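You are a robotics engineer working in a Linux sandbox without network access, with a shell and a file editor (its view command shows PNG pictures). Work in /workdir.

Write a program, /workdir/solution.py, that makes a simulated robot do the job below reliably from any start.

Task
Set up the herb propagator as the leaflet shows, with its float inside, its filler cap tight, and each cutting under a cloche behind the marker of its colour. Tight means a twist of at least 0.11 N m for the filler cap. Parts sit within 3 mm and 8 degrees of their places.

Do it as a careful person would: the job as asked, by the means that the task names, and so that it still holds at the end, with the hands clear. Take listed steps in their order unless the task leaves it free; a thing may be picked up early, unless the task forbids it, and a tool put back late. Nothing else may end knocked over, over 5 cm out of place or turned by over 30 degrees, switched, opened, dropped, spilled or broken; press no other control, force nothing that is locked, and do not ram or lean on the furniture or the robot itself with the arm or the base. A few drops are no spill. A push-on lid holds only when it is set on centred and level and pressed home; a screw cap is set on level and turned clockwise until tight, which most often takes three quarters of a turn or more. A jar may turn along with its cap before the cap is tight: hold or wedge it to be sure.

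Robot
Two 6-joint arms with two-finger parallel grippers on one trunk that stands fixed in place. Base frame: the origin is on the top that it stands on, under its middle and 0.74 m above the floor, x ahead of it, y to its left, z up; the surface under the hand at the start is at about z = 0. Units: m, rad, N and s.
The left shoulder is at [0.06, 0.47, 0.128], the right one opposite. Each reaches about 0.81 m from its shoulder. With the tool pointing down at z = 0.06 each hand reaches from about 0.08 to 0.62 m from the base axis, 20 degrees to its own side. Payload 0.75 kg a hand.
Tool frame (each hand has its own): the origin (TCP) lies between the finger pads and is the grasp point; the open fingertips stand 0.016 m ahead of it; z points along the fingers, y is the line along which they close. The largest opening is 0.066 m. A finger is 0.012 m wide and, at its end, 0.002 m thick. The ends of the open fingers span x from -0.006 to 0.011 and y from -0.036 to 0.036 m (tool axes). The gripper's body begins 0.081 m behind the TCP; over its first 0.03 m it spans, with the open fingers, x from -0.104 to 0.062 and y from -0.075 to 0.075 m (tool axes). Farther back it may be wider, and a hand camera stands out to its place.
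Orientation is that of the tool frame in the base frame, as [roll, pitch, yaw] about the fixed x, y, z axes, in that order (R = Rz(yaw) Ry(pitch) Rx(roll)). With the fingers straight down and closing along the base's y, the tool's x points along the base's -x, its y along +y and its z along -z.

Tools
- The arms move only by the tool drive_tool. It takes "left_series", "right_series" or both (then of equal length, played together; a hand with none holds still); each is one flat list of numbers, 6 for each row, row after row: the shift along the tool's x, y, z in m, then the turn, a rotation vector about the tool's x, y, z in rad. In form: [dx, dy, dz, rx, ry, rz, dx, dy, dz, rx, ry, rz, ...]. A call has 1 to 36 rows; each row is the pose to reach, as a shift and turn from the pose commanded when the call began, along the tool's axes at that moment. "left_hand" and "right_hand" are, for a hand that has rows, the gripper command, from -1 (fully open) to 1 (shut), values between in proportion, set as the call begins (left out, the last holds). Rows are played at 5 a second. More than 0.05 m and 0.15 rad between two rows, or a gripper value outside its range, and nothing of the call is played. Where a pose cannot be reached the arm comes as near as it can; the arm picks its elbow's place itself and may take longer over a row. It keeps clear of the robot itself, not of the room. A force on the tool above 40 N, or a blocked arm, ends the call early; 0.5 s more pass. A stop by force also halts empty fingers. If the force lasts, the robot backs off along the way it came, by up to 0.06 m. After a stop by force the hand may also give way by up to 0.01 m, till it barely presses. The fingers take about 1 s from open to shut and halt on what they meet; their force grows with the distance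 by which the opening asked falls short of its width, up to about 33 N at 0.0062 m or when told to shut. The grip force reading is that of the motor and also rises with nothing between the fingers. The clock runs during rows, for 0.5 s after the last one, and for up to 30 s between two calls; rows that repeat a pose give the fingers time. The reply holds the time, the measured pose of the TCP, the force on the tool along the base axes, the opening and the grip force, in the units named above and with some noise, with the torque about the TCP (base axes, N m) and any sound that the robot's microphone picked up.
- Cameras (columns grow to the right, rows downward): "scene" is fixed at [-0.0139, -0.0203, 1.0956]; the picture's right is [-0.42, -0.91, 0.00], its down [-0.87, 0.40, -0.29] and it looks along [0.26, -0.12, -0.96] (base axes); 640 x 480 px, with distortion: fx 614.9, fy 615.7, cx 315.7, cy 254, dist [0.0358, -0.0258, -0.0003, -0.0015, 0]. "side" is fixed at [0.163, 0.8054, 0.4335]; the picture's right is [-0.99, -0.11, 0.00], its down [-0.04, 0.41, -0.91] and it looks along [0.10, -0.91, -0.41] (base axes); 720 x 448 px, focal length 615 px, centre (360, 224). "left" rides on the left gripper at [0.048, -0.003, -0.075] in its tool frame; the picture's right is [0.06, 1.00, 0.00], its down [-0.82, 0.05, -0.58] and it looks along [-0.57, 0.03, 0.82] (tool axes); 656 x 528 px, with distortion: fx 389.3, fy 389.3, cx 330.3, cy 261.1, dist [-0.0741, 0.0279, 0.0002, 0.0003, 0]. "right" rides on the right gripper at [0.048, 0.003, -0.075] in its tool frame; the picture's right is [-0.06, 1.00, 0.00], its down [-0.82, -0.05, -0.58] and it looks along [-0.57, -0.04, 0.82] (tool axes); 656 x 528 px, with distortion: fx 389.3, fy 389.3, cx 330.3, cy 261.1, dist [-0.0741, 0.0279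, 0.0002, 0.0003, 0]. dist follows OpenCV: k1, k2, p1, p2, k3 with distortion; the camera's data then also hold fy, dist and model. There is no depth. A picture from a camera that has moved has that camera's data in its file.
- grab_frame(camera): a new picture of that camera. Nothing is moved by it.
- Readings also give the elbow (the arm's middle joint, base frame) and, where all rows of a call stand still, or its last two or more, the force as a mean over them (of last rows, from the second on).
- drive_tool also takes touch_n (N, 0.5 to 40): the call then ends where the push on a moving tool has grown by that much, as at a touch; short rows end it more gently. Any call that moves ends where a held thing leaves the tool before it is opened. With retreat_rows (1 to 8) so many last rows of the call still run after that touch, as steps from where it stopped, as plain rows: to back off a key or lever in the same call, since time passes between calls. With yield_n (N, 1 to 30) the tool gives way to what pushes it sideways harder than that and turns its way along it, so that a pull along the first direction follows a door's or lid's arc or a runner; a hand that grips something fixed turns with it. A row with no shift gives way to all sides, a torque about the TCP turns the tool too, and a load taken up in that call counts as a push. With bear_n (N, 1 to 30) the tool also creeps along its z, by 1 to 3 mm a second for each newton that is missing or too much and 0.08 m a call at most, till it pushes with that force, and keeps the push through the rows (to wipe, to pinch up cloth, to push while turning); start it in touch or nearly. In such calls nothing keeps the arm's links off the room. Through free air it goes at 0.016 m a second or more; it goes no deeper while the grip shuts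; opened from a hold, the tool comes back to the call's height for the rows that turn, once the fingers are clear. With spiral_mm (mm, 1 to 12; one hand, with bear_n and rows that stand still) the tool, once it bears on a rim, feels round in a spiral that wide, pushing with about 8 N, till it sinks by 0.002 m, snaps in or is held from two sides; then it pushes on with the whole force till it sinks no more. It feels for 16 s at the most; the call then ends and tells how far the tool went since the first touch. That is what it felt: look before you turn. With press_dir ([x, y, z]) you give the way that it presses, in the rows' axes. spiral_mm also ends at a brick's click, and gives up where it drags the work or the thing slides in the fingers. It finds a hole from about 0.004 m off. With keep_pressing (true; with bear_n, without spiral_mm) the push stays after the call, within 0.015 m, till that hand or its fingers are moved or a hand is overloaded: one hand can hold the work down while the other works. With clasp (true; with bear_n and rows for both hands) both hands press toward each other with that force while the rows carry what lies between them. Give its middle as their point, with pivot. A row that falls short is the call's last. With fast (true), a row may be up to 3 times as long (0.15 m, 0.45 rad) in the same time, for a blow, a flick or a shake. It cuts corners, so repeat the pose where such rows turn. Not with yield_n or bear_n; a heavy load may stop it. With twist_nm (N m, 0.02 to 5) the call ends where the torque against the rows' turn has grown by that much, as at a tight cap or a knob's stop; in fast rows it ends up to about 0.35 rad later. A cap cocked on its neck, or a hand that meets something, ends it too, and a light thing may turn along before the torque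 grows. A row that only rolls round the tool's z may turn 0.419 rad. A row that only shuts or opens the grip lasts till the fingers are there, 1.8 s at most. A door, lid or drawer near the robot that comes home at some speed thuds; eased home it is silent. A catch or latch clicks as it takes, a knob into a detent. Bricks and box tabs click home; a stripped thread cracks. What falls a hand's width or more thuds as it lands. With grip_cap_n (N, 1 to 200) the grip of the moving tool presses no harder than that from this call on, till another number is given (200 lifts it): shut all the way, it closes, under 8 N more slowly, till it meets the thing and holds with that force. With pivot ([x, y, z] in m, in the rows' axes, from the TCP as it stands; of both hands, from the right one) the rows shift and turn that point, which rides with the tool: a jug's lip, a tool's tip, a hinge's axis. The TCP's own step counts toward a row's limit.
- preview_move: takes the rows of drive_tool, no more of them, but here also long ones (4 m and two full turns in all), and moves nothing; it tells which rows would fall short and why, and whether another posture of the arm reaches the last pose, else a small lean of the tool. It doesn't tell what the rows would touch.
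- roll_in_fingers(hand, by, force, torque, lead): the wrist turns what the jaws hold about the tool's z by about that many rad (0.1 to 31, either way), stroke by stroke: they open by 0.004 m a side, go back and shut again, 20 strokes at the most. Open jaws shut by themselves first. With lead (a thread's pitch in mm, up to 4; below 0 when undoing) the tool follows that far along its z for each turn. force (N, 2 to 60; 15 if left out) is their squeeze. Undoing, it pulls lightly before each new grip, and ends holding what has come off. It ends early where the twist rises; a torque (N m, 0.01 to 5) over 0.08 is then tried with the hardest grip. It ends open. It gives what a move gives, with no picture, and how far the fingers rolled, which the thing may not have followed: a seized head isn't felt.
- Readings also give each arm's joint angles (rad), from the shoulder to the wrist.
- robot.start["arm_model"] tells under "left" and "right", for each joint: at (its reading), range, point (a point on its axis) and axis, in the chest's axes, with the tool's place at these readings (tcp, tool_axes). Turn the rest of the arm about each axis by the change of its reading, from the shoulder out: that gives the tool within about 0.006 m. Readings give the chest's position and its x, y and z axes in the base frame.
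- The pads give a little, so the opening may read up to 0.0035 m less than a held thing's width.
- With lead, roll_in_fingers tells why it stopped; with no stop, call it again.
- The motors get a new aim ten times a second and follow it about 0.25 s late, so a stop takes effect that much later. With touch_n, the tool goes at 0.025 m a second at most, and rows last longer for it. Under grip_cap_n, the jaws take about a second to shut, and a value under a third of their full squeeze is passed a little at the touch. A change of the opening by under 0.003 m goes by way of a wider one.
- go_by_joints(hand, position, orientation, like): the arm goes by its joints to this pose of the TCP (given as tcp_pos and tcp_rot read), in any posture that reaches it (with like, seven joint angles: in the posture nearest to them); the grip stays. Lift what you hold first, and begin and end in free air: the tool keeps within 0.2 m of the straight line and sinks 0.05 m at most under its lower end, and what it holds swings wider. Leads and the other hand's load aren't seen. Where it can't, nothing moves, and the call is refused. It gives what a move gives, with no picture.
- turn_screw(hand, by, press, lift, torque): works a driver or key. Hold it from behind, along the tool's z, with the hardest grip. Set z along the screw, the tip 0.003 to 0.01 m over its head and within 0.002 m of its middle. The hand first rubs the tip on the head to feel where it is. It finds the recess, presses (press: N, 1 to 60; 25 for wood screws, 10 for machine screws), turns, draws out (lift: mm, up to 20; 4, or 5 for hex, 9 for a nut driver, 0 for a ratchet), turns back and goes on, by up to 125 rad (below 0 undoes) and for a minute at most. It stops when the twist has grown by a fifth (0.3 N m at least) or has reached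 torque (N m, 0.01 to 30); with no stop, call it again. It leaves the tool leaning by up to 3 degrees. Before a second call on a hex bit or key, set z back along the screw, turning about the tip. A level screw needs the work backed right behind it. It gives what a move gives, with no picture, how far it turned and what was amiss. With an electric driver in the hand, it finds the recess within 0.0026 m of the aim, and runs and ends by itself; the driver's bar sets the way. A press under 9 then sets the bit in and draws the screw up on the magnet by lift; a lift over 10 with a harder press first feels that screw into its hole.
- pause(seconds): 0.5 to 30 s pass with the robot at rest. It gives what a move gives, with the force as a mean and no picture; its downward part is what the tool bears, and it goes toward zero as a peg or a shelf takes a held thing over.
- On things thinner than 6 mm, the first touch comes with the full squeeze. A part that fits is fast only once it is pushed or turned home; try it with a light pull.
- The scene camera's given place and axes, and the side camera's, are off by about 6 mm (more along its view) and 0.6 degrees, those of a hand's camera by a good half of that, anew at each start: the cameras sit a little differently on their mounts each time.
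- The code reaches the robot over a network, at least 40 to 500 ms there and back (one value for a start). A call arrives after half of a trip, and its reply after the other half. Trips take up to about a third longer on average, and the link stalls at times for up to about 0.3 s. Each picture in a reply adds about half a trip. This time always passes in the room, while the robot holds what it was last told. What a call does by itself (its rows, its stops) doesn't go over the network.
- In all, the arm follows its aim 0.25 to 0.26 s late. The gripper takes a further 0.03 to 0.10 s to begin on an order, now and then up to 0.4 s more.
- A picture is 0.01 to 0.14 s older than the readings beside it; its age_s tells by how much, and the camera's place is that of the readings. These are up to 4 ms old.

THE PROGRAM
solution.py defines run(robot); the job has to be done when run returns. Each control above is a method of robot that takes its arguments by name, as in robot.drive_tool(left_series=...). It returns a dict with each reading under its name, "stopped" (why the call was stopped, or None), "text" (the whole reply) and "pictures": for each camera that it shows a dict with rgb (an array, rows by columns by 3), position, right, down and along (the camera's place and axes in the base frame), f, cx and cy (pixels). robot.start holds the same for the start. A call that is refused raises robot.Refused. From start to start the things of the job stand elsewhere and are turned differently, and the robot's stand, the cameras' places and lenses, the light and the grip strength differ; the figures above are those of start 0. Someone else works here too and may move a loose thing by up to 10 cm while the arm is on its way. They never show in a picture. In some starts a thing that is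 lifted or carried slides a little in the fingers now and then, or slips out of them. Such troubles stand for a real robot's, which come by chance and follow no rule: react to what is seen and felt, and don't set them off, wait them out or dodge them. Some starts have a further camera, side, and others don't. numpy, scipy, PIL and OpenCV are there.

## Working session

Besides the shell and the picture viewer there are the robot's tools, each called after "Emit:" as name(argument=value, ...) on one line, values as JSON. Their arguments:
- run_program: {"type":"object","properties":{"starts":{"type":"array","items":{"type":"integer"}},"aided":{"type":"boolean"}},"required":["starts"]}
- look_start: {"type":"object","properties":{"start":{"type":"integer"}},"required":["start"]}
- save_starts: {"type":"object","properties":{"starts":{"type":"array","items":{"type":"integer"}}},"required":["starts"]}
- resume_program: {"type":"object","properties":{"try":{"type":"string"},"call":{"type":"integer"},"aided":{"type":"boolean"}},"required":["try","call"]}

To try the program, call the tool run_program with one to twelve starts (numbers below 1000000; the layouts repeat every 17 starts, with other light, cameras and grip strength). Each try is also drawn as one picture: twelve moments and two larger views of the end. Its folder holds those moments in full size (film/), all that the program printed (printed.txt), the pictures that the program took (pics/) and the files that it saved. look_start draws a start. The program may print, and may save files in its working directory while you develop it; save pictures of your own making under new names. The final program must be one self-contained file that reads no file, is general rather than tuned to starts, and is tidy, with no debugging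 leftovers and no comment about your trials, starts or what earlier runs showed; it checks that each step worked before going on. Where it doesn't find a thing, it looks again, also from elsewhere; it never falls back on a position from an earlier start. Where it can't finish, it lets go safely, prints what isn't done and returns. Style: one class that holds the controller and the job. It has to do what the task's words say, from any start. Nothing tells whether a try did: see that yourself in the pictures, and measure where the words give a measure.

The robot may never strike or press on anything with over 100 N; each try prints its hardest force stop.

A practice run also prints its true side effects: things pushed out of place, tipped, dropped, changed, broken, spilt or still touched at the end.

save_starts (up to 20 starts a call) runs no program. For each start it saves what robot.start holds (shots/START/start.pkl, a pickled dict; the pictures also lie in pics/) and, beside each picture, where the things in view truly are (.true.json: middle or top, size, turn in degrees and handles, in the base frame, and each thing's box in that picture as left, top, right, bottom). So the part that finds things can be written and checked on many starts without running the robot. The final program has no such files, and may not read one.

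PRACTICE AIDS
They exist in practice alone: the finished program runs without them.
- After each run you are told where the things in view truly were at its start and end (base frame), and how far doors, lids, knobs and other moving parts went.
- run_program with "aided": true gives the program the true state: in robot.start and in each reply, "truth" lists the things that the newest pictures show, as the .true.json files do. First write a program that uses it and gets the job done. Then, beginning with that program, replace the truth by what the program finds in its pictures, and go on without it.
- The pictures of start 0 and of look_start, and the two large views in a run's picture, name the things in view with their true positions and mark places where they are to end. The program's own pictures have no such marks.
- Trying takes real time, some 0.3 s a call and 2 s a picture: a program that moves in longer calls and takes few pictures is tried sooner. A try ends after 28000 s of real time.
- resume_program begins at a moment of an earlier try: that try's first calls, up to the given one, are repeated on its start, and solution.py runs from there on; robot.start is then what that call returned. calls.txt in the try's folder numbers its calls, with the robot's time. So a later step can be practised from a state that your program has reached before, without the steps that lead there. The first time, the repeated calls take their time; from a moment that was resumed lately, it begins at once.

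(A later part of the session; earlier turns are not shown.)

```bash
cd /workdir && cat src/a_geometry.py src/b_models.py
```

```text
"""Sets up the herb propagator: float, deck, filler cap, net pots, cuttings, cloches, markers.

Every part has a shape model whose outline is fitted to the pictures. One Kalman filter keeps the
parts' poses together with the errors of the arms and cameras, so each look also calibrates the
robot. Grasps and paths are planned against these models, and each part is measured in its place
before the next one is fetched. Shapes are given in millimetres, all else in metres and radians.
"""
import collections
import contextlib
import functools
import itertools
import operator
from types import SimpleNamespace as Record

import cv2
import numpy as np
from scipy.linalg import block_diag
from scipy.spatial import ConvexHull, cKDTree
from scipy.spatial.transform import Rotation

MM = 0.001
DEG = np.pi / 180
X, Y, Z = np.eye(3)
norm = np.linalg.norm
first_of, cost_of = operator.itemgetter(0), operator.attrgetter("cost")


# ---------------------------------------------------------------- poses

def shift(x=0.0, y=0.0, z=0.0):
    pose = np.eye(4)
    pose[:3, 3] = x, y, z
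    return pose


def turn(axis, angle):
    i, j = {"x": (1, 2), "y": (2, 0), "z": (0, 1)}[axis]
    pose = np.eye(4)
    pose[i, i] = pose[j, j] = np.cos(angle)
    pose[j, i] = np.sin(angle)
    pose[i, j] = -pose[j, i]
    return pose


def invert(pose):
    result = np.eye(4)
    result[:3, :3] = pose[:3, :3].T
    result[:3, 3] = -pose[:3, 3] @ pose[:3, :3]
    return result


def carry(pose, points):
    return points @ pose[:3, :3].T + pose[:3, 3]


def from_twist(twist):
    pose = shift(*twist[:3])
    pose[:3, :3] = cv2.Rodrigues(np.array(twist[3:], float))[0]
    return pose


def between(first, second):
    """The shift and rotation vector that lead from one pose to another, in the first one's axes."""
    step = invert(first) @ second
    return np.r_[step[:3, 3], Rotation.from_matrix(step[:3, :3]).as_rotvec()]


def adjoint(pose):
    result = np.kron(np.eye(2), pose[:3, :3])
    result[:3, 3:] = np.cross(pose[:3, 3], pose[:3, :3].T).T
    return result


def unit(vectors):
    return vectors / np.maximum(norm(vectors, axis=-1, keepdims=True), 1e-12)


def angle_between(first, second):
    return np.arccos(np.clip(unit(first) @ unit(second), -1, 1))


def ramp(value, zero, one):
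    return np.clip((value - zero) / (one - zero), 0, 1)


# ---------------------------------------------------------------- arm

UPPER_ARM, FOREARM, HAND_LENGTH, ELBOW_CRANK = 0.30585, 0.3, 0.1997, 0.19595
JOINT_LOW = np.array([-2.9, -1.7, 0.42, -2.9, 0.3, -2.95])
JOINT_HIGH = np.array([2.9, 1.17, 3.0, 2.9, 2.15, 2.95])
HAND_BALLS = np.array([(0, 25, -20, 35), (0, -25, -20, 35), (0, 24, -68, 55), (0, -24, -68, 55),
                       (-11, 0, -95, 68), (-77, 0, -95, 30)]) * MM
JOINT_LEVERS = np.array([0.5, 0.5, 0.35, 0.15, 0.15, 0.1])
JOINT_DRIFT = np.array([0.2, 0.2, 0.2, 0.6, 0.6, 0.6]) * 1e-3
ROLL = np.eye(6)[5]
FULL_OPENING = 0.066
FINGERTIP = 16


def shoulder(side):
    return np.array([0.06, 0.47 * side, 0.128])


def arm_frames(side, joints):
    """Poses of the elbow, the wrist and the tool."""
    waist = shift(*shoulder(side)) @ turn("z", -side * joints[0])
    elbow = waist @ turn("y", joints[1] + ELBOW_CRANK) @ shift(z=UPPER_ARM)
    wrist = elbow @ turn("y", joints[2] - ELBOW_CRANK) @ shift(z=FOREARM)
    hand = wrist @ turn("z", -side * joints[3]) @ turn("y", joints[4]) @ turn("z", -side * joints[5])
    return elbow, wrist, hand @ shift(z=HAND_LENGTH)


def forward(side, joints):
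    return arm_frames(side, joints)[2]


def inverse(side, tool):
    """Joint angles for a tool pose; out of reach, those of the stretched arm."""
    wrist = tool[:3, 3] - tool[:3, 2] * HAND_LENGTH - shoulder(side)
    heading = np.arctan2(wrist[1], wrist[0])
    cosine = (wrist @ wrist - UPPER_ARM ** 2 - FOREARM ** 2) / (2 * UPPER_ARM * FOREARM)
    bend = np.arccos(max(-1.0, min(1.0, cosine)))
    lean = (np.arctan2(np.hypot(*wrist[:2]), wrist[2])
            - np.arctan2(FOREARM * np.sin(bend), UPPER_ARM + FOREARM * np.cos(bend)))
    rest = (turn("z", heading) @ turn("y", lean + bend))[:3, :3].T @ tool[:3, :3]
    return np.array([-side * heading, lean - ELBOW_CRANK, bend + ELBOW_CRANK,
                     -side * np.arctan2(rest[1, 2], rest[0, 2]), np.arccos(min(1.0, rest[2, 2])),
                     -side * np.arctan2(rest[2, 1], -rest[2, 0])])


def joint_room(joints):
    """How far the joints are from a limit, or from folding the hand's bracket onto the forearm."""
    folding = JOINT_HIGH[4] - 0.45 * ramp(abs(joints[5]), 1.6, 2.4) - joints[4]
    return min((joints - JOINT_LOW).min(), (JOINT_HIGH - joints).min(), folding)


def body_room(tool):
    """Roughly how far the hand is from where the robot stops it so as not to meet its own feet or mast."""
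    (x, y, z), radii = carry(tool, HAND_BALLS[:, :3]).T, HAND_BALLS[:, 3]
    foot = norm([np.maximum(x - 0.061, 0), np.abs(y) - 0.47, z - 0.014], axis=0) - 0.12
    mast = norm([x + 0.026, y, np.maximum(z - 0.107, 0)], axis=0) - 0.055
    return (np.minimum(foot, mast) - radii).min()


def joint_loads(joints):
    """By how much each joint sags, and by how much its friction keeps it short of its command."""
    elbow = 3.09 * np.sin(joints[1] + joints[2])
    upper = 5.83 * np.sin(joints[1] + ELBOW_CRANK) + elbow
    return (np.array([0, 2.9 * upper, 2.6 * elbow, 0, 0, 0]) * 1e-3,
            np.array([3.2, 4 + 1.5 * abs(upper), 8.5, 3.5, 4.5, 3.5]) * 1e-3)


# ---------------------------------------------------------------- solids

def ring(centre, radius, count):
    """Points on a level circle and their tangents."""
    angles = (np.arange(count) + 0.5) * 2 * np.pi / count
    spokes = np.c_[np.cos(angles), np.sin(angles), np.zeros(count)]
    return centre + radius * spokes, np.cross(Z, spokes)


def stroke(start, end, pitch):
    """Points on a straight edge and their tangents."""
    count = int(norm(end - start) / pitch + 0.2)
    parts = (np.arange(count)[:, None] + 0.5) / max(count, 1)
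    return start + (end - start) * parts, np.tile(unit(end - start), (count, 1))


def joined(curves):
    return tuple(np.vstack(column) for column in zip(*curves))


def wedge(corners, paint, pitch=3, bores=()):
    """A convex solid with eight corners, ordered like those of a box, and upright bores (x, y, r)."""
    corners, pitch = np.array(corners, float) * MM, pitch * MM
    bores = np.reshape(bores, (-1, 3)) * MM
    edges = [stroke(corners[i], corners[i | bit], pitch) for i in range(8) for bit in (1, 2, 4) if not i & bit]
    edges += [ring(np.array([x, y, corners[:, 2].max()]), r, int(8 + r / MM)) for x, y, r in bores]
    counts = [int(norm(corners[bit] - corners[0]) / max(pitch, 4 * MM)) + 2 for bit in (4, 2, 1)]
    grid = np.array(list(itertools.product(*[np.linspace(0, 1, count) for count in counts])))
    grid = grid[(grid % 1 == 0).any(1)]
    skin = np.abs(grid[:, None] - list(itertools.product((1, 0), repeat=3))).prod(2) @ corners
    planes = np.unique(ConvexHull(corners).equations.round(9), axis=0)
    return Record(paint=paint, edges=joined(edges), skin=skin, hull=corners,
                  planes=planes, bores=bores, profile=None)


def block(xs, ys, zs, paint, pitch=3, bores=()):
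    return wedge(list(itertools.product(xs, ys, zs)), paint, pitch, bores)


def lathe(profile, paint, pitch=3, at=(0, 0)):
    """A surface of revolution about an upright axis, from (radius, height) pairs."""
    profile, pitch, axis = np.array(profile, float) * MM, pitch * MM, np.r_[at, 0] * MM
    edges = joined([ring(axis + z * Z, r, int(2 * np.pi * r / pitch) + 3) for r, z in profile if r > 0])
    dense = np.vstack([np.linspace(a, b, int(norm(b - a) / (1.5 * pitch)) + 2)
                       for a, b in zip(profile, profile[1:])])
    skin = np.vstack([ring(axis + z * Z, r, int(5 * r / pitch) + 1)[0] for r, z in np.unique(dense, axis=0)])
    return Record(paint=paint, edges=edges, skin=skin, hull=edges[0], profile=profile, axis=axis, pitch=pitch)


def contour(solid, eye):
    """Points and tangents of all the lines at which a solid may show an edge to the eye."""
    if solid.profile is None:
        return solid.edges
    curves = [solid.edges]
    eye = eye - solid.axis
    bearing, away = np.arctan2(eye[1], eye[0]), max(np.hypot(*eye[:2]), 1e-6)
    for (r0, z0), (r1, z1) in zip(solid.profile, solid.profile[1:]):
        cosine = (r0 + (r1 - r0) * (eye[2] - z0) / (z1 - z0)) / away if z0 != z1 else 1
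        if abs(cosine) < 1:
            for angle in (bearing + np.arccos(cosine), bearing - np.arccos(cosine)):
                spoke = np.array([np.cos(angle), np.sin(angle), 0])
                ends = solid.axis + r0 * spoke + z0 * Z, solid.axis + r1 * spoke + z1 * Z
                curves.append(stroke(*ends, solid.pitch))
    return joined(curves)


def depth_to(solid, eye, rays):
    """How far each ray from the eye runs before it meets the solid."""
    with np.errstate(all="ignore"):
        if solid.profile is None:
            slope = rays @ solid.planes[:, :3].T
            cut = -(solid.planes[:, :3] @ eye + solid.planes[:, 3]) / slope
            enter, leave = np.where(slope < 0, cut, 0).max(1), np.where(slope >= 0, cut, 9).min(1)
            met = (enter > 0) & (enter < leave)
            for x, y, r in solid.bores:
                met &= np.maximum(*[norm(eye[:2] + rays[:, :2] * t[:, None] - (x, y), axis=1)
                                    for t in (enter, leave)]) > r
            return np.where(met, enter, np.inf)
        eye = eye - solid.axis
        depth = np.full(len(rays), np.inf)
        square, mixed, away = (rays[:, :2] ** 2).sum(1), rays[:, :2] @ eye[:2], eye[:2] @ eye[:2]
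        for (r0, z0), (r1, z1) in zip(solid.profile, solid.profile[1:]):
            if z0 == z1:
                t = (z0 - eye[2]) / rays[:, 2]
                r = np.sqrt(away + 2 * mixed * t + square * t * t)
                depth = np.where((t > 0) & (t < depth) & ((r - r0) * (r - r1) <= 0), t, depth)
                continue
            flare = (r1 - r0) / (z1 - z0)
            r = r0 + flare * (eye[2] - z0)
            a, b = square - (flare * rays[:, 2]) ** 2, mixed - r * flare * rays[:, 2]
            root = np.sqrt(b * b - a * (away - r * r))
            for t in ((-b - root) / a, (-b + root) / a):
                z = eye[2] + t * rays[:, 2]
                depth = np.where((t > 0) & (t < depth) & ((z - z0) * (z - z1) <= 0), t, depth)
        return depth


def shape_of(solids):
    skin = np.vstack([solid.skin for solid in solids])
    middle = (skin.min(0) + skin.max(0)) / 2
    return Record(solids=solids, skin=skin, middle=middle, radius=norm(skin - middle, axis=1).max())


def cast(bodies, spots):
    """Depth and paint that a camera sees at the spots (x/z, y/z); bodies are (shape, pose) pairs."""
    rays = np.c_[spots, np.ones(len(spots))]
    directions = unit(rays)
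    depth, paint = np.full(len(rays), np.inf), np.full(len(rays), "", "U6")
    for shape, pose in bodies:
        middle = carry(pose, shape.middle)
        near = np.flatnonzero(middle @ middle - (directions @ middle) ** 2 < shape.radius ** 2 * 1.02)
        if not len(near):
            continue
        eye, local = invert(pose)[:3, 3], rays[near] @ pose[:3, :3]
        for solid in shape.solids:
            found = depth_to(solid, eye, local)
            first = found < depth[near]
            depth[near[first]], paint[near[first]] = found[first], solid.paint
    return depth, paint


# ---------------------------------------------------------------- the kit, the hand and the room

STATIONS = {"red": -75, "blue": 0, "yellow": 75}
POT_ROW, MARKER_ROW, NECK, WELL = 19, -40, (-37.5, -34), (37.5, -30)
DECK_TOP = 0.068
CAP_LOOSE, CAP_TIGHT, CAP_LEAD = 14.5 * MM, 9.5 * MM, 2.5 * MM / (2 * np.pi)
CAP_TWIST = 0.16


def grip(at, width, bite, top, floor, closing=None, cost=0.0, steepest=130, final=True):
    """A place to pinch a part.

    The fingertips reach `bite` beyond the point `at`. A leaning hand holds higher, up to `top`, to
    keep its tips above `floor`. `closing` is the bearing of the line along which the fingers
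    close, or None where the part is round. A grip that isn't `final` serves only to shift the part.
    """
    return Record(at=at, width=width * MM, bite=bite, top=top, floor=floor, closing=closing, cost=cost,
                  steepest=steepest, final=final)


def resting(tilt, height=4, wobble=0.03, rarity=0.0, axis="y", yaws=range(0, 360, 15), steady=False):
    """A way that a part may lie: tipped by so many degrees, its lowest point at a height over the table."""
    return Record(pose=turn(axis, tilt * DEG), height=height * MM, wobble=wobble, rarity=rarity, yaws=yaws,
                  steady=steady)


def part(kind, solids, paints, rests, grips=(), colour=None, round_=True, halts=(), drop=3, flaw=0.25, crisp=0.45):
    """A part, with its origin under its middle.

    `paints` weighs the colours by which it is found, the first being the main one. `halts` are the
    heights over its seat at which it is centred, just before it enters something, and from `drop`
    over its seat it slides home by itself. `flaw` is how far its edges may seem off, and `crisp`
    the share of them that a good fit finds at the least.
    """
    shape = shape_of(solids)
    for rest in rests:
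        centred = rest.pose @ shift(*-shape.middle)
        rest.pose = shift(z=rest.height - carry(centred, shape.skin)[:, 2].min()) @ centred
        if round_ and abs(centred[2, 2]) > 0.999:
            rest.yaws = [0]
    box = block(*np.c_[shape.skin.min(0), shape.skin.max(0)] / MM, "", 50)
    return Record(kind=kind, name=f"{colour} {kind}" if colour else kind, colour=colour, shape=shape, box=box,
                  paints=paints, rests=rests, grips=grips, round=round_, bulky=shape.radius > 0.1,
                  halts=np.multiply(halts, MM), drop=drop * MM, flaw=flaw * MM, crisp=crisp)


def make_trough():
    """The glazed walls mirror the table, so only the rim's own contour and the well count as edges."""
    def walls(inset, zs, paint, pitch):
        x0, x1, y0, y1 = 113 + inset, 118 - inset, 54 + inset, 59 - inset
        spans = [((-x0, x0), (y0, y1)), ((-x0, x0), (-y1, -y0)), ((x0, x1), (-y0, y0)), ((-x1, -x0), (-y0, y0))]
        return [block(xs, ys, zs, paint, pitch) for xs, ys in spans]

    solids = [*walls(0.3, (59, 61), "rim", 5), *walls(0.35, (2, 59), "soft", 8),
              block((-115, 115), (-56, 56), (3, 5), "green", 99),
              lathe([(18.2, 27.3), (16.5, 27.3)], "soft", 9, WELL),
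              lathe([(16.5, 27.3), (15.2, 27.3)], "rim", 2, WELL)]
    return part("trough", solids, {"green": 1}, [resting(0, 2, 0.001)], round_=False, flaw=0.5, crisp=0.55)


def make_deck():
    bores = [(x, POT_ROW, 21) for x in STATIONS.values()] + [(*WELL, 5.9)]
    solids = [block((-118, 118), (-59, 59), (-0.01, 0), "white", 6, bores),
              lathe([(11, 0), (11, 20), (7.9, 20)], "white", 3, NECK),
              lathe([(7.9, 20), (0, 20)], "plain", 9, NECK)]
    solids += [block((x - 9.6, x + 9.6), (MARKER_ROW - 5.6, MARKER_ROW + 5.6), (0, 15.8), colour)
               for colour, x in STATIONS.items()]
    grips = [grip((0, MARKER_ROW, 10), 11.2, 7, 13, 2, 90),
             grip((0, MARKER_ROW, 10), 19.2, 7, 13, 2, 0, cost=0.6),
             grip((*NECK, 12), 22, 9, 16, 2, 42, cost=0.9)]
    return part("deck", solids, {"white": 0.6, "red": 0.2, "yellow": 0.2}, [resting(0, 24, 0.08)], grips,
                round_=False, halts=[29], flaw=0.15, crisp=0.7)


def make_float():
    solids = [lathe([(3.95, 18), (3.95, 79), (0, 79)], "orange", 2),
              lathe([(0, 18), (13.9, 18)], "bright"), lathe([(0, 0), (13.9, 0), (13.9, 17.9)], "")]
    return part("float", solids, {"orange": 1}, [resting(0, 6, steady=True), resting(97, 4, 0.1, 0.15, steady=True)],
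                [grip((0, 0, 72), 8, 8, 75, 60), grip((0, 0, 64), 8, 2.5, 66, 58, cost=1)], halts=[28], drop=10)


def make_cap():
    solids = [lathe([(0, 0.5), (15.05, 0.5), (15.05, 13.2), (0, 13.2)], "black", 2.5)]
    return part("cap", solids, {"black": 1}, [resting(0, 6, steady=True), resting(90, rarity=0.15)],
                [grip((0, 0, 9), 30, 6, 12, 2.5)], halts=[13])


def make_pot():
    solids = [lathe([(0, 0.3), (16, 0.3), (20.5, 36.3), (24.5, 36.3), (24.5, 47.6), (0, 47.6)], "black")]
    grips = [grip((0, 0, 43.5), 49, 6, 45.5, 37), grip((0, 0, 42), 49, 9, 45.5, 35, cost=0.1)]
    return part("pot", solids, {"black": 1}, [resting(0, steady=True), resting(77, 4, 0.04, steady=True), resting(180, rarity=0.1)], grips, halts=[41], drop=14)


def make_cutting(colour):
    """Its second shape, `potted`, is what shows of it over its pot's rim."""
    collar, top = (lathe([(0, z), (19.4, z), (19.4, 35.6), (0, 35.6)], colour) for z in (14.4, 24.8))
    stem = lathe([(0, 0), (1.8, 0), (1.8, 14.4)], "leaf")
    leaves = lathe([(4, 35.6), (5, 46), (14, 55), (13, 66), (0, 74)], "leaf")
    grips = [grip((0, 0, 31.5), 39, 5, 33.5, 25.5), grip((0, 0, 20), 39, 4, 20, 10, final=False)]
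    rests = [resting(0, 10, 0.05), resting(100, 2, 0.12, steady=True), resting(38, 4, 0.1, 0.15)]
    cutting = part("cutting", [collar, stem, leaves], {colour: 0.75, "leaf": 0.25}, rests, grips, colour,
                   halts=[30, 14], drop=6)
    cutting.potted = shape_of([top, leaves])
    return cutting


def make_cloche():
    solids = [lathe([(28.8, 0), (28.8, 58.5), (26.6, 66), (16, 72.5), (0, 72.5)], "glass", 4),
              lathe([(7.85, 72.5), (7.85, 85.3), (0, 85.3)], "white")]
    return part("cloche", solids, {"glass": 0.85, "white": 0.15}, [resting(0, 6, 0.02, steady=True), resting(90, 4, 0.06, 0.1)],
                [grip((0, 0, 81), 16, 6, 84, 74.5, steepest=60)], halts=[67, 2.5])


def make_marker(colour):
    solids = [block((-18.85, 18.85), (-1.6, 1.6), (28.3, 51.3), colour, 2),
              block((-6.1, 6.1), (-1.6, 1.6), (1, 28.3), colour, 3),
              block((-6.1, 6.1), (-1.6, 1.6), (0, 1), colour, 0.9)]
    grips = [grip((0, 0, 44), 4, 9, 46, 28, 90), grip((0, 0, 43), 38, 8, 46, 28, 0, cost=0.3),
             grip((0, 0, 41), 38, 0.5, 41, 28, 0, cost=1.5)]
    return part("marker", solids, {colour: 1}, [resting(0, 8), resting(90, 4, 0.08, 0.1, "x")], grips, colour,
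                round_=False, halts=[21], drop=8)


def make_leaflet():
    sheet = [(x + back, y, z) for back in (0, 3) for y in (-210, 210) for x, z in ((0, 2), (148, 258))]
    return part("leaflet", [wedge(sheet, "paper", 12)], {"paper": 1.2}, [resting(0, 2, 0.01, yaws=(-15, 0, 15))],
                round_=False, flaw=4, crisp=0.6)


def make_kit():
    kit = [make_leaflet(), make_trough(), make_deck(), make_float()]
    kit += [make(colour) for make in (make_cutting, make_marker) for colour in STATIONS]
    return kit + [make() for make in (make_pot, make_cloche) for _ in STATIONS] + [make_cap()]


def finger_solids(half_opening, sign, paint="black"):
    tip = [(-16, 3.9, -25), (-1.7, 0, 15.3), (-20, 20, -25), (-1.7, 2.7, 15.3),
           (19, 3.9, -25), (8, 0, 15.3), (16.3, 20, -25), (8, 2.7, 15.3)]
    root = [(-28, 4, -75), (-24, 3.9, -25), (-28, 28, -75), (-24, 24, -25),
            (30, 4, -75), (26, 3.9, -25), (30, 28, -75), (26, 26, -25)]
    return [wedge([(x, sign * (y + half_opening / MM), z) for x, y, z in corners], colour, pitch)
            for corners, colour, pitch in ((tip, paint, 2), (root, "blind", 12))]


FINGER = finger_solids(0, 1)
HAND_BODY = [block((-36, 32), (-78, 78), (-98, -73), "blind", 15),
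             block((30, 64), (-14, 14), (-93, -71), "blind", 15),
             block((-108, -30), (-27, 27), (-138, -98), "blind", 15),
             block((-38, 34), (-40, 40), (-230, -98), "blind", 15)]
HAND = shape_of(HAND_BODY)
HAND_CORNERS = np.vstack([solid.hull for solid in HAND_BODY])
LINK = shape_of([block((-35, 35), (-40, 40), (-300, 20), "blind", 20)])
ROBOT_FEET = [shape_of([lathe([(110, 0), (110, 22), (65, 22), (65, 165), (0, 165)], "blind", 12, (60, y)),
                        block((-125, 0), (y - 55, y + 55), (0, 70), "blind", 20)]) for y in (470, -470)]
MAST = shape_of([lathe([(52, 0), (52, 30), (35, 80), (0, 80)], "blind", 10),
                 wedge([(x + back, y, z) for x in (-25, 25) for y in (-25, 25)
                        for back, z in ((0, 60), (-150, 500))], "blind", 15)])
SILL = shape_of([block((660, 700), (-800, 800), (60, 130), "paper", 25),
                 block((720, 730), (-800, 800), (0, 500), "paper", 100)])
FIXTURES = ROBOT_FEET + [MAST, SILL]
BOARDS = [
    Record(ground=block((-135, 135), (-50, 230), (0, 8), "", 25),
           packed=[("marker", x, 0) for x in (-75, 0, 75)] + [("cutting", x, 90) for x in (-80, 0, 80)],
           holders=shape_of([lathe([(15, 8), (15, 24), (0, 24)], "", 4, (x, 90)) for x in (-80, 0, 80)]
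                            + [block((x - 10, x + 10), (-6, 6), (8, 24), "blind", 4) for x in (-75, 0, 75)])),
    Record(ground=block((-135, 135), (-215, 65), (0, 8), "", 25),
           packed=[("deck", 0, 0), ("float", -85, -175), ("cap", -85, -115),
                   ("cloche", 80, -185), ("cloche", -11, -146), ("cloche", 76, -97)],
           holders=shape_of([lathe([(18.5, 8), (18.5, 16), (15.5, 16)], "", 4, (-85, -175))]
                            + [block((x - 5, x + 5), (-49, 49), (8, 24), "", 4) for x in (-40, 40)]))]
```

```bash
cd /workdir && cat src/h_job.py
```

```text
    # ------------------------------------------------------------ handling

    def advance(self, arm, goal):
        """Feels its way to a pose in short steps; gives the distance that is left where it is held up."""
        way = goal[:3, 3] - self.where(arm)[:3, 3]
        left, way, stalls = norm(way), unit(way), 0
        while left > 0.7 * MM and stalls < 2:
            stride = min(left, 4.5 * MM)
            self.step(arm, shift(*way * (stride - left)) @ goal)
            gain = left - way @ (goal[:3, 3] - self.where(arm)[:3, 3])
            left, stalls = left - gain, stalls + 1 if gain < 0.3 * stride else 0
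            if arm.force[2] > FIRM_TOUCH:
                break
        return left

    @contextlib.contextmanager
    def trying(self, tool):
        """Notes the stance if the work in it fails, so that the next plan prefers another."""
        self.failed_stances.append(tool)
        yield
        self.failed_stances.pop()

    def close_in(self, arm, thing, hold):
        """Brings the open fingers round a thing, checking on the way that it is still there."""
        def before(distance):
            return self.where(thing) @ hold.pose @ shift(z=-distance)

        self.park(self.other(arm))
        planned = self.middle(thing)
        self.travel(arm, self.joints_for(arm, before(LOOK_BACK)), hold.grip.width + FINGER_PLAY)
        self.ensure_reach(arm, before(-2 * MM), shift(z=0.03) @ before(0))
        for _ in range(2):
            self.look(arm.camera, thing)
            if not thing.confirmed or norm(self.middle(thing) - planned) > 8 * MM:
                raise RuntimeError(f"the {thing.name} isn't where it was")
            arm.engaged = True
            self.settle(arm, before(0.024), MM)
        if self.advance(arm, before(0)) > 3 * MM:
            thing.confirmed = False
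            raise RuntimeError(f"the fingers met something on their way to the {thing.name}")

    def fetch(self, arm, thing, hold):
        self.close_in(arm, thing, hold)
        self.set_fingers(arm, 0, grip_cap_n=SQUEEZE.get(thing.kind, 18))
        arm.grasp = arm.opening
        if not -4 * MM < arm.grasp - hold.grip.width < 3 * MM:
            self.set_fingers(arm, max(hold.grip.width, arm.grasp) + FINGER_PLAY)
            thing.confirmed = False
            raise RuntimeError(f"the fingers closed to {arm.grasp / MM:.1f} mm on the {thing.name}")
        lift, held = self.lift_of(thing), invert(self.where(arm)) @ self.where(thing)
        pinch = carry(held @ hold.pose, (FINGERTIP - hold.grip.bite) * MM * Z)
        squared = from_twist(np.r_[pinch * (1, 0, 1), np.cross(held[:3, :3] @ hold.pose[:3, 1], Y)])
        self.assume(thing, arm, squared @ shift(*-pinch) @ held, MM, 0.025)
        arm.load, thing.hold, thing.carried = thing, hold, True
        self.step(arm, shift(z=lift) @ self.where(arm))
        arm.engaged = False
        self.look(arm.camera, thing)

    def deliver(self, arm, support, goal):
        """Lowers the load to a pose, which goes with its support's, and lets go of it if it has got there."""
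        thing, seat = arm.load, invert(self.where(support)) @ goal

        def above(height):
            return shift(z=height) @ self.where(support) @ seat @ invert(thing.pose)

        def centre(height, tolerance):
            self.look(arm.camera, thing)
            if support and not support.confirmed:
                raise RuntimeError(f"the {support.name} isn't where it was")
            arm.engaged = True
            self.settle(arm, above(height), tolerance)

        self.park(self.other(arm))
        self.travel(arm, self.joints_for(arm, above(thing.halts[0] + HOVER)))
        self.ensure_reach(arm, above(-2 * MM))
        for _ in range(2):
            centre(thing.halts[0], 0.8 * MM)
        for halt in thing.halts[1:]:
            if support and self.advance(arm, above(halt + MM)) < 2 * MM:
                centre(halt, 0.5 * MM)
        left = self.advance(arm, above(-1.5 * MM))
        if thing.kind != "cutting":
            self.loosen(thing, 0.5 * MM, min(0.05, MM / thing.shape.radius))
            self.look(arm.camera, thing)
        if support and (left > thing.drop + 2 * MM or angle_between(self.where(thing)[:3, 2], Z) > 7 * DEG):
            self.loosen(thing, 2 * MM, 0.05)
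            raise RuntimeError(f"the {thing.name} doesn't go into its place")
        self.hand_over(thing, support)
        self.loosen(thing, 1.5 * MM, min(0.05, 2 * MM / thing.shape.radius))
        self.let_go(arm)

    def let_go(self, arm):
        arm.load.hold = arm.load = None
        self.set_fingers(arm, arm.opening + FINGER_PLAY)
        self.back_off(arm)

    def back_off(self, arm):
        """Draws the hand straight back, or its load up. What it has touched may have shifted the deck a little."""
        arm.engaged = False
        self.loosen(self.deck, [0.4 * MM, 0.4 * MM, 0], [0, 0, 0.004])
        way = (arm.load.halts[0] + HOVER) * Z if arm.load else -LOOK_BACK * self.where(arm)[:3, 2]
        for share in (1, 0.5):
            tool = shift(*share * way) @ self.where(arm)
            if joint_room(self.joints_for(arm, tool)) > 0:
                self.step(arm, tool)
                break

    def misfit(self, thing):
        """How far a part is from its seat, as a share of what is allowed."""
        support, seats = self.seats(thing)
        pose, shares = self.relative(support, thing)[0], []
        for seat, _ in seats:
            off = carry(pose, thing.shape.middle) - carry(seat, thing.shape.middle)
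            off[2] -= np.clip(off[2], -2.5 * MM, MM)
            turned = angle_between(pose[:3, 2], Z) if thing.round else norm(between(seat, pose)[3:])
            shares.append(max(norm(off) / (3 * MM), turned / (8 * DEG)))
        return min(shares)

    def verify(self, thing, arm, allowed=1.0):
        """Measures a part in its seat, from further sides while there is doubt."""
        thing.installed = False
        sightings = self.look(arm.camera, thing).shows(thing)
        for _ in range(3):
            if sightings >= 2 and not allowed - 0.3 < self.misfit(thing) < allowed + 1:
                break
            view = self.inspect(self.middle(thing), 0.13 + thing.shape.radius, [arm], thing, 35 * DEG)
            sightings += view.shows(thing)
        if not sightings:
            self.lose(thing)
            raise RuntimeError(f"the {thing.name} doesn't show in its place")
        if self.misfit(thing) > allowed:
            raise RuntimeError(f"the {thing.name} doesn't sit right")
        thing.installed = True

    def lose(self, thing):
        self.hand_over(thing, None)
        thing.found = thing.confirmed = thing.installed = False

    def note_fall(self, thing):
        """A part that slipped out over its seat is looked for there first."""
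        support, seats = self.seats(thing)
        fallen = self.relative(support, thing)[0]
        self.lose(thing)
        for seat, _ in seats[::-1]:
            if norm((fallen - seat)[:2, 3]) < 0.015:
                self.assume(thing, support, seat, 3 * MM, min(0.1, 3 * MM / thing.shape.radius))
                thing.found = True

    def clear_hands(self):
        """After a mishap: sees what is still held and draws the hands away."""
        self.relax()
        for arm in self.arms:
            if self.has_dropped(arm):
                self.note_fall(arm.load)
                arm.load.hold = arm.load = None
            if arm.engaged:
                self.back_off(arm)

    # ------------------------------------------------------------ the job

    def nearest_arm(self, point):
        arm = min(self.arms, key=lambda arm: norm(point - shoulder(arm.side)))
        self.park(self.other(arm))
        return arm

    def survey(self, needed):
        """Looks about until the needed things, and all that are in doubt, have been seen twice alike."""
        lost = [self.middle(thing)[:2] for thing in needed if not thing.found and self.prepared]
        places, tries = [*lost, None, *lost, *SEARCH_SPOTS, None], []
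        while True:
            doubtful = [thing for thing in self.things if thing.found and not thing.confirmed
                        and thing.kind != "leaflet" and tries.count(id(thing)) < 12]
            if doubtful:
                thing = min(doubtful, key=lambda thing: (thing is not self.trough, -self.middle(thing)[1]))
                tries.append(id(thing))
                point = self.middle(thing)
                self.inspect(point, 0.2 + thing.shape.radius, [self.nearest_arm(point)], thing)
                if tries.count(id(thing)) % 4 == 0 and not thing.confirmed and not thing.installed:
                    self.lose(thing)
            elif all(thing.found for thing in needed) or not places:
                return
            elif (place := places.pop(0)) is None:
                self.park(*self.arms)
                self.look(self.scene)
            else:
                self.inspect(np.r_[place, 0.02], 0.34, [self.nearest_arm(np.r_[place, 0])])

    def study(self, arm, thing, count):
        """Looks at a large part from several sides, which pins down both the part and the arm's errors."""
        self.park(self.other(arm))
        for number in range(count):
            self.inspect(self.middle(thing), 0.26, [arm], thing, (15 + number % 2 * 15) * DEG)
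        arm.gauged = True

    def note_board(self, board):
        """Finds a board from the parts that stand as they were packed, and enters its holders as obstacles."""
        packed, seen = np.transpose([(complex(x, y) * MM, complex(*self.where(thing)[:2, 3]))
                                     for kind, x, y in board.packed for thing in self.all_of(kind)])
        guesses = []
        for i, j in itertools.combinations(range(len(seen)), 2):
            yaw = np.angle(seen[j] - seen[i]) - np.angle(packed[j] - packed[i])
            origins = seen - packed * np.exp(1j * yaw)
            votes = ramp(np.abs(origins - origins[i]), 0.025, 0).sum()
            guesses.append((votes, shift(origins[i].real, origins[i].imag) @ turn("z", yaw)))
        pose = max(guesses, key=first_of)[1]
        self.fixtures.append((board.holders, pose))
        self.boards = np.vstack([self.boards, carry(pose, board.ground.skin)])
        return pose

    def prepare(self):
        self.survey(self.things)
        for thing in (self.trough, self.deck):
            if not thing.found:
                raise RuntimeError(f"the {thing.name} isn't to be seen")
        arm = self.nearest_arm(self.middle(self.deck))
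        self.study(arm, self.deck, 3)
        self.study(arm, self.trough, 2)
        if not self.trough.confirmed or self.trough.well_votes < WELL_VOTES / 2:
            raise RuntimeError("the trough's well doesn't show")
        tray, _ = map(self.note_board, BOARDS)
        for marker in self.all_of("marker"):
            if marker.pose[:3, 1] @ tray[:3, 1] < -0.5:
                self.assume(marker, None, marker.pose @ turn("z", np.pi), 2 * MM, 0.03)
        self.prepared = self.trough.installed = True

    def install(self, waiting):
        """Carries one of the waiting parts to its place, or to where it can be gripped better."""
        waiting = [thing for thing in waiting if thing.hold] or waiting
        self.survey([self.trough, self.deck, *waiting])
        if not any(thing.found for thing in waiting):
            raise RuntimeError(f"the {waiting[0].name} isn't to be seen")
        plan = self.plan([thing for thing in waiting if thing.found])
        arm, thing = plan.arm, plan.thing
        if not arm.gauged:
            self.study(arm, self.deck, 4)
        if not thing.hold:
            with self.trying(self.where(thing) @ plan.hold.pose):
                self.fetch(arm, thing, plan.hold)
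        with self.trying(plan.goal @ invert(thing.pose)):
            self.deliver(arm, plan.support, plan.goal)
        if not plan.support:
            thing.confirmed = False
            return
        thing.placings += 1
        self.verify(thing, arm, min(1.0, 0.5 + 0.1 * thing.placings) if thing.kind == "cloche" else 1.0)
        if thing is self.deck:
            self.hand_over(self.deck, None)
            self.hand_over(self.trough, self.deck)

    def roll_range(self, arm):
        """How far the last joint lets the hand roll freely round the cap, against and with the clock."""
        obstacles, ends = self.obstacles(arm, [self.cap, self.deck]), []
        for notch in np.outer([0.2, -0.2], arm.side * ROLL):
            joints = arm.joints
            for _ in range(8):
                if joint_room(joints + notch) > 0.05 and self.clearance(arm, joints + notch, arm.opening, obstacles) > 0.01:
                    joints = joints + notch
            ends.append(joints[5])
        return ends

    def screw(self, arm, hold, angle):
        """Turns the cap stroke by stroke, centring the hand each time; tells whether the twist stopped it twice."""
        cap, goal, stops = self.cap, self.cap_turned + angle, 0
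        start, end = self.roll_range(arm)[::1 if angle > 0 else -1]
        for _ in range(20):
            self.drive(arm, [arm.command + (start - arm.command[5]) * ROLL])
            self.look(arm.camera, cap)
            tool = self.where(cap) @ hold.pose
            self.settle(arm, tool @ turn("z", between(tool, self.where(arm))[5]))
            self.set_fingers(arm, 0, grip_cap_n=26)
            before = arm.joints
            sunk = shift(z=arm.side * (end - start) * CAP_LEAD) @ self.where(arm)
            stroke = self.joints_for(arm, sunk) - before + (end - start) * ROLL
            reason = self.play(arm, [arm.command + stroke], twist_nm=CAP_TWIST if angle > 0 else 2 * CAP_TWIST)
            turned = arm.side * (before[5] - arm.joints[5])
            self.set_fingers(arm, hold.grip.width + FINGER_PLAY)
            self.cap_turned += turned
            cap.pose[2, 3] = np.clip(cap.pose[2, 3] - turned * CAP_LEAD, CAP_TIGHT, CAP_LOOSE)
            self.loosen(cap, [0, 0, MM], 0.01)
            self.loosen(self.deck, [MM, MM, 0], [0, 0, 0.01])
            stops = stops + 1 if reason else 0
            if stops == 2 or (goal - self.cap_turned) * angle <= 0:
                break
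        return stops == 2

    def tighten(self):
        """Screws the cap down till the twist rises. If it doesn't come down, it is undone and set on anew."""
        cap = self.cap
        self.survey([self.deck])
        stances = [stance for stance in self.stances(cap, self.where(cap), 0).values() if stance.hold.key[1] == 0]
        if not stances:
            raise RuntimeError("no hand can turn the cap")
        stance = min(stances, key=lambda stance: stance.cost - 0.5 * stance.arm.gauged)
        arm = stance.arm
        if not arm.gauged:
            self.study(arm, self.deck, 4)
        with self.trying(self.where(cap) @ stance.hold.pose):
            self.close_in(arm, cap, stance.hold)
            stopped = self.screw(arm, stance.hold, 6 * np.pi)
        self.back_off(arm)
        for _ in range(2):
            self.inspect(self.middle(cap), 0.15, [arm], cap, 45 * DEG)
        if cap.pose[2, 3] > (CAP_LOOSE + CAP_TIGHT) / 2:
            self.close_in(arm, cap, stance.hold)
            self.screw(arm, stance.hold, -self.cap_turned - 1)
            self.cap_turned, cap.installed = 0.0, False
            raise RuntimeError("the cap doesn't come down on its thread")
        if not stopped:
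            raise RuntimeError("the cap isn't tight yet")
        self.cap_tight = True

    def check_over(self):
        """Measures once more the parts that later work could have disturbed."""
        for thing in self.all_of("cloche") + self.all_of("marker"):
            arm = self.nearest_arm(self.middle(self.deck))
            self.loosen(thing, [MM, MM, 0.3 * MM], 0.01)
            view = self.inspect(self.middle(thing), 0.13 + thing.shape.radius, [arm], thing, 30 * DEG)
            if not view.shows(thing) or self.misfit(thing) > 0.8:
                self.verify(thing, arm, 0.9 if thing.kind == "cloche" else 1.0)
        self.checked = True

    def undone(self):
        """What is still to do, in the leaflet's order, as pairs of a description and a step."""
        steps = [] if self.prepared else [("find the parts", self.prepare)]
        for kind in ORDER:
            waiting = [thing for thing in self.all_of(kind) if not thing.installed]
            steps += [(f"put the {thing.name} in", functools.partial(self.install, waiting)) for thing in waiting]
            if kind == "cap" and not self.cap_tight:
                steps.append(("tighten the cap", self.tighten))
        return steps if self.checked else steps + [("check it all over", self.check_over)]

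    def stand_down(self, arm):
        """Sets down what the hand still holds on whatever is under it, and takes the hand away."""
        with contextlib.suppress(RuntimeError, self.robot.Refused):
            if arm.load:
                self.advance(arm, shift(z=-self.where(arm)[2, 3]) @ self.where(arm))
        with contextlib.suppress(RuntimeError, self.robot.Refused):
            if arm.load:
                self.let_go(arm)
            elif arm.engaged:
                self.back_off(arm)
            self.park(arm)

    def work(self):
        for arm in self.arms:
            self.command_anew(arm, arm.home)
        attempts = collections.Counter()
        while (steps := self.undone()) and attempts[len(steps)] < ATTEMPTS:
            attempts[len(steps)] += 1
            try:
                self.clear_hands()
                steps[0][1]()
            except (RuntimeError, self.robot.Refused) as trouble:
                print(f"Setback: {trouble}.")
        for arm in self.arms:
            self.stand_down(arm)
        print(f"Not done: {', '.join(text for text, _ in steps)}." if steps else "The propagator is set up.")


def run(robot):
    Gardener(robot).work()
```

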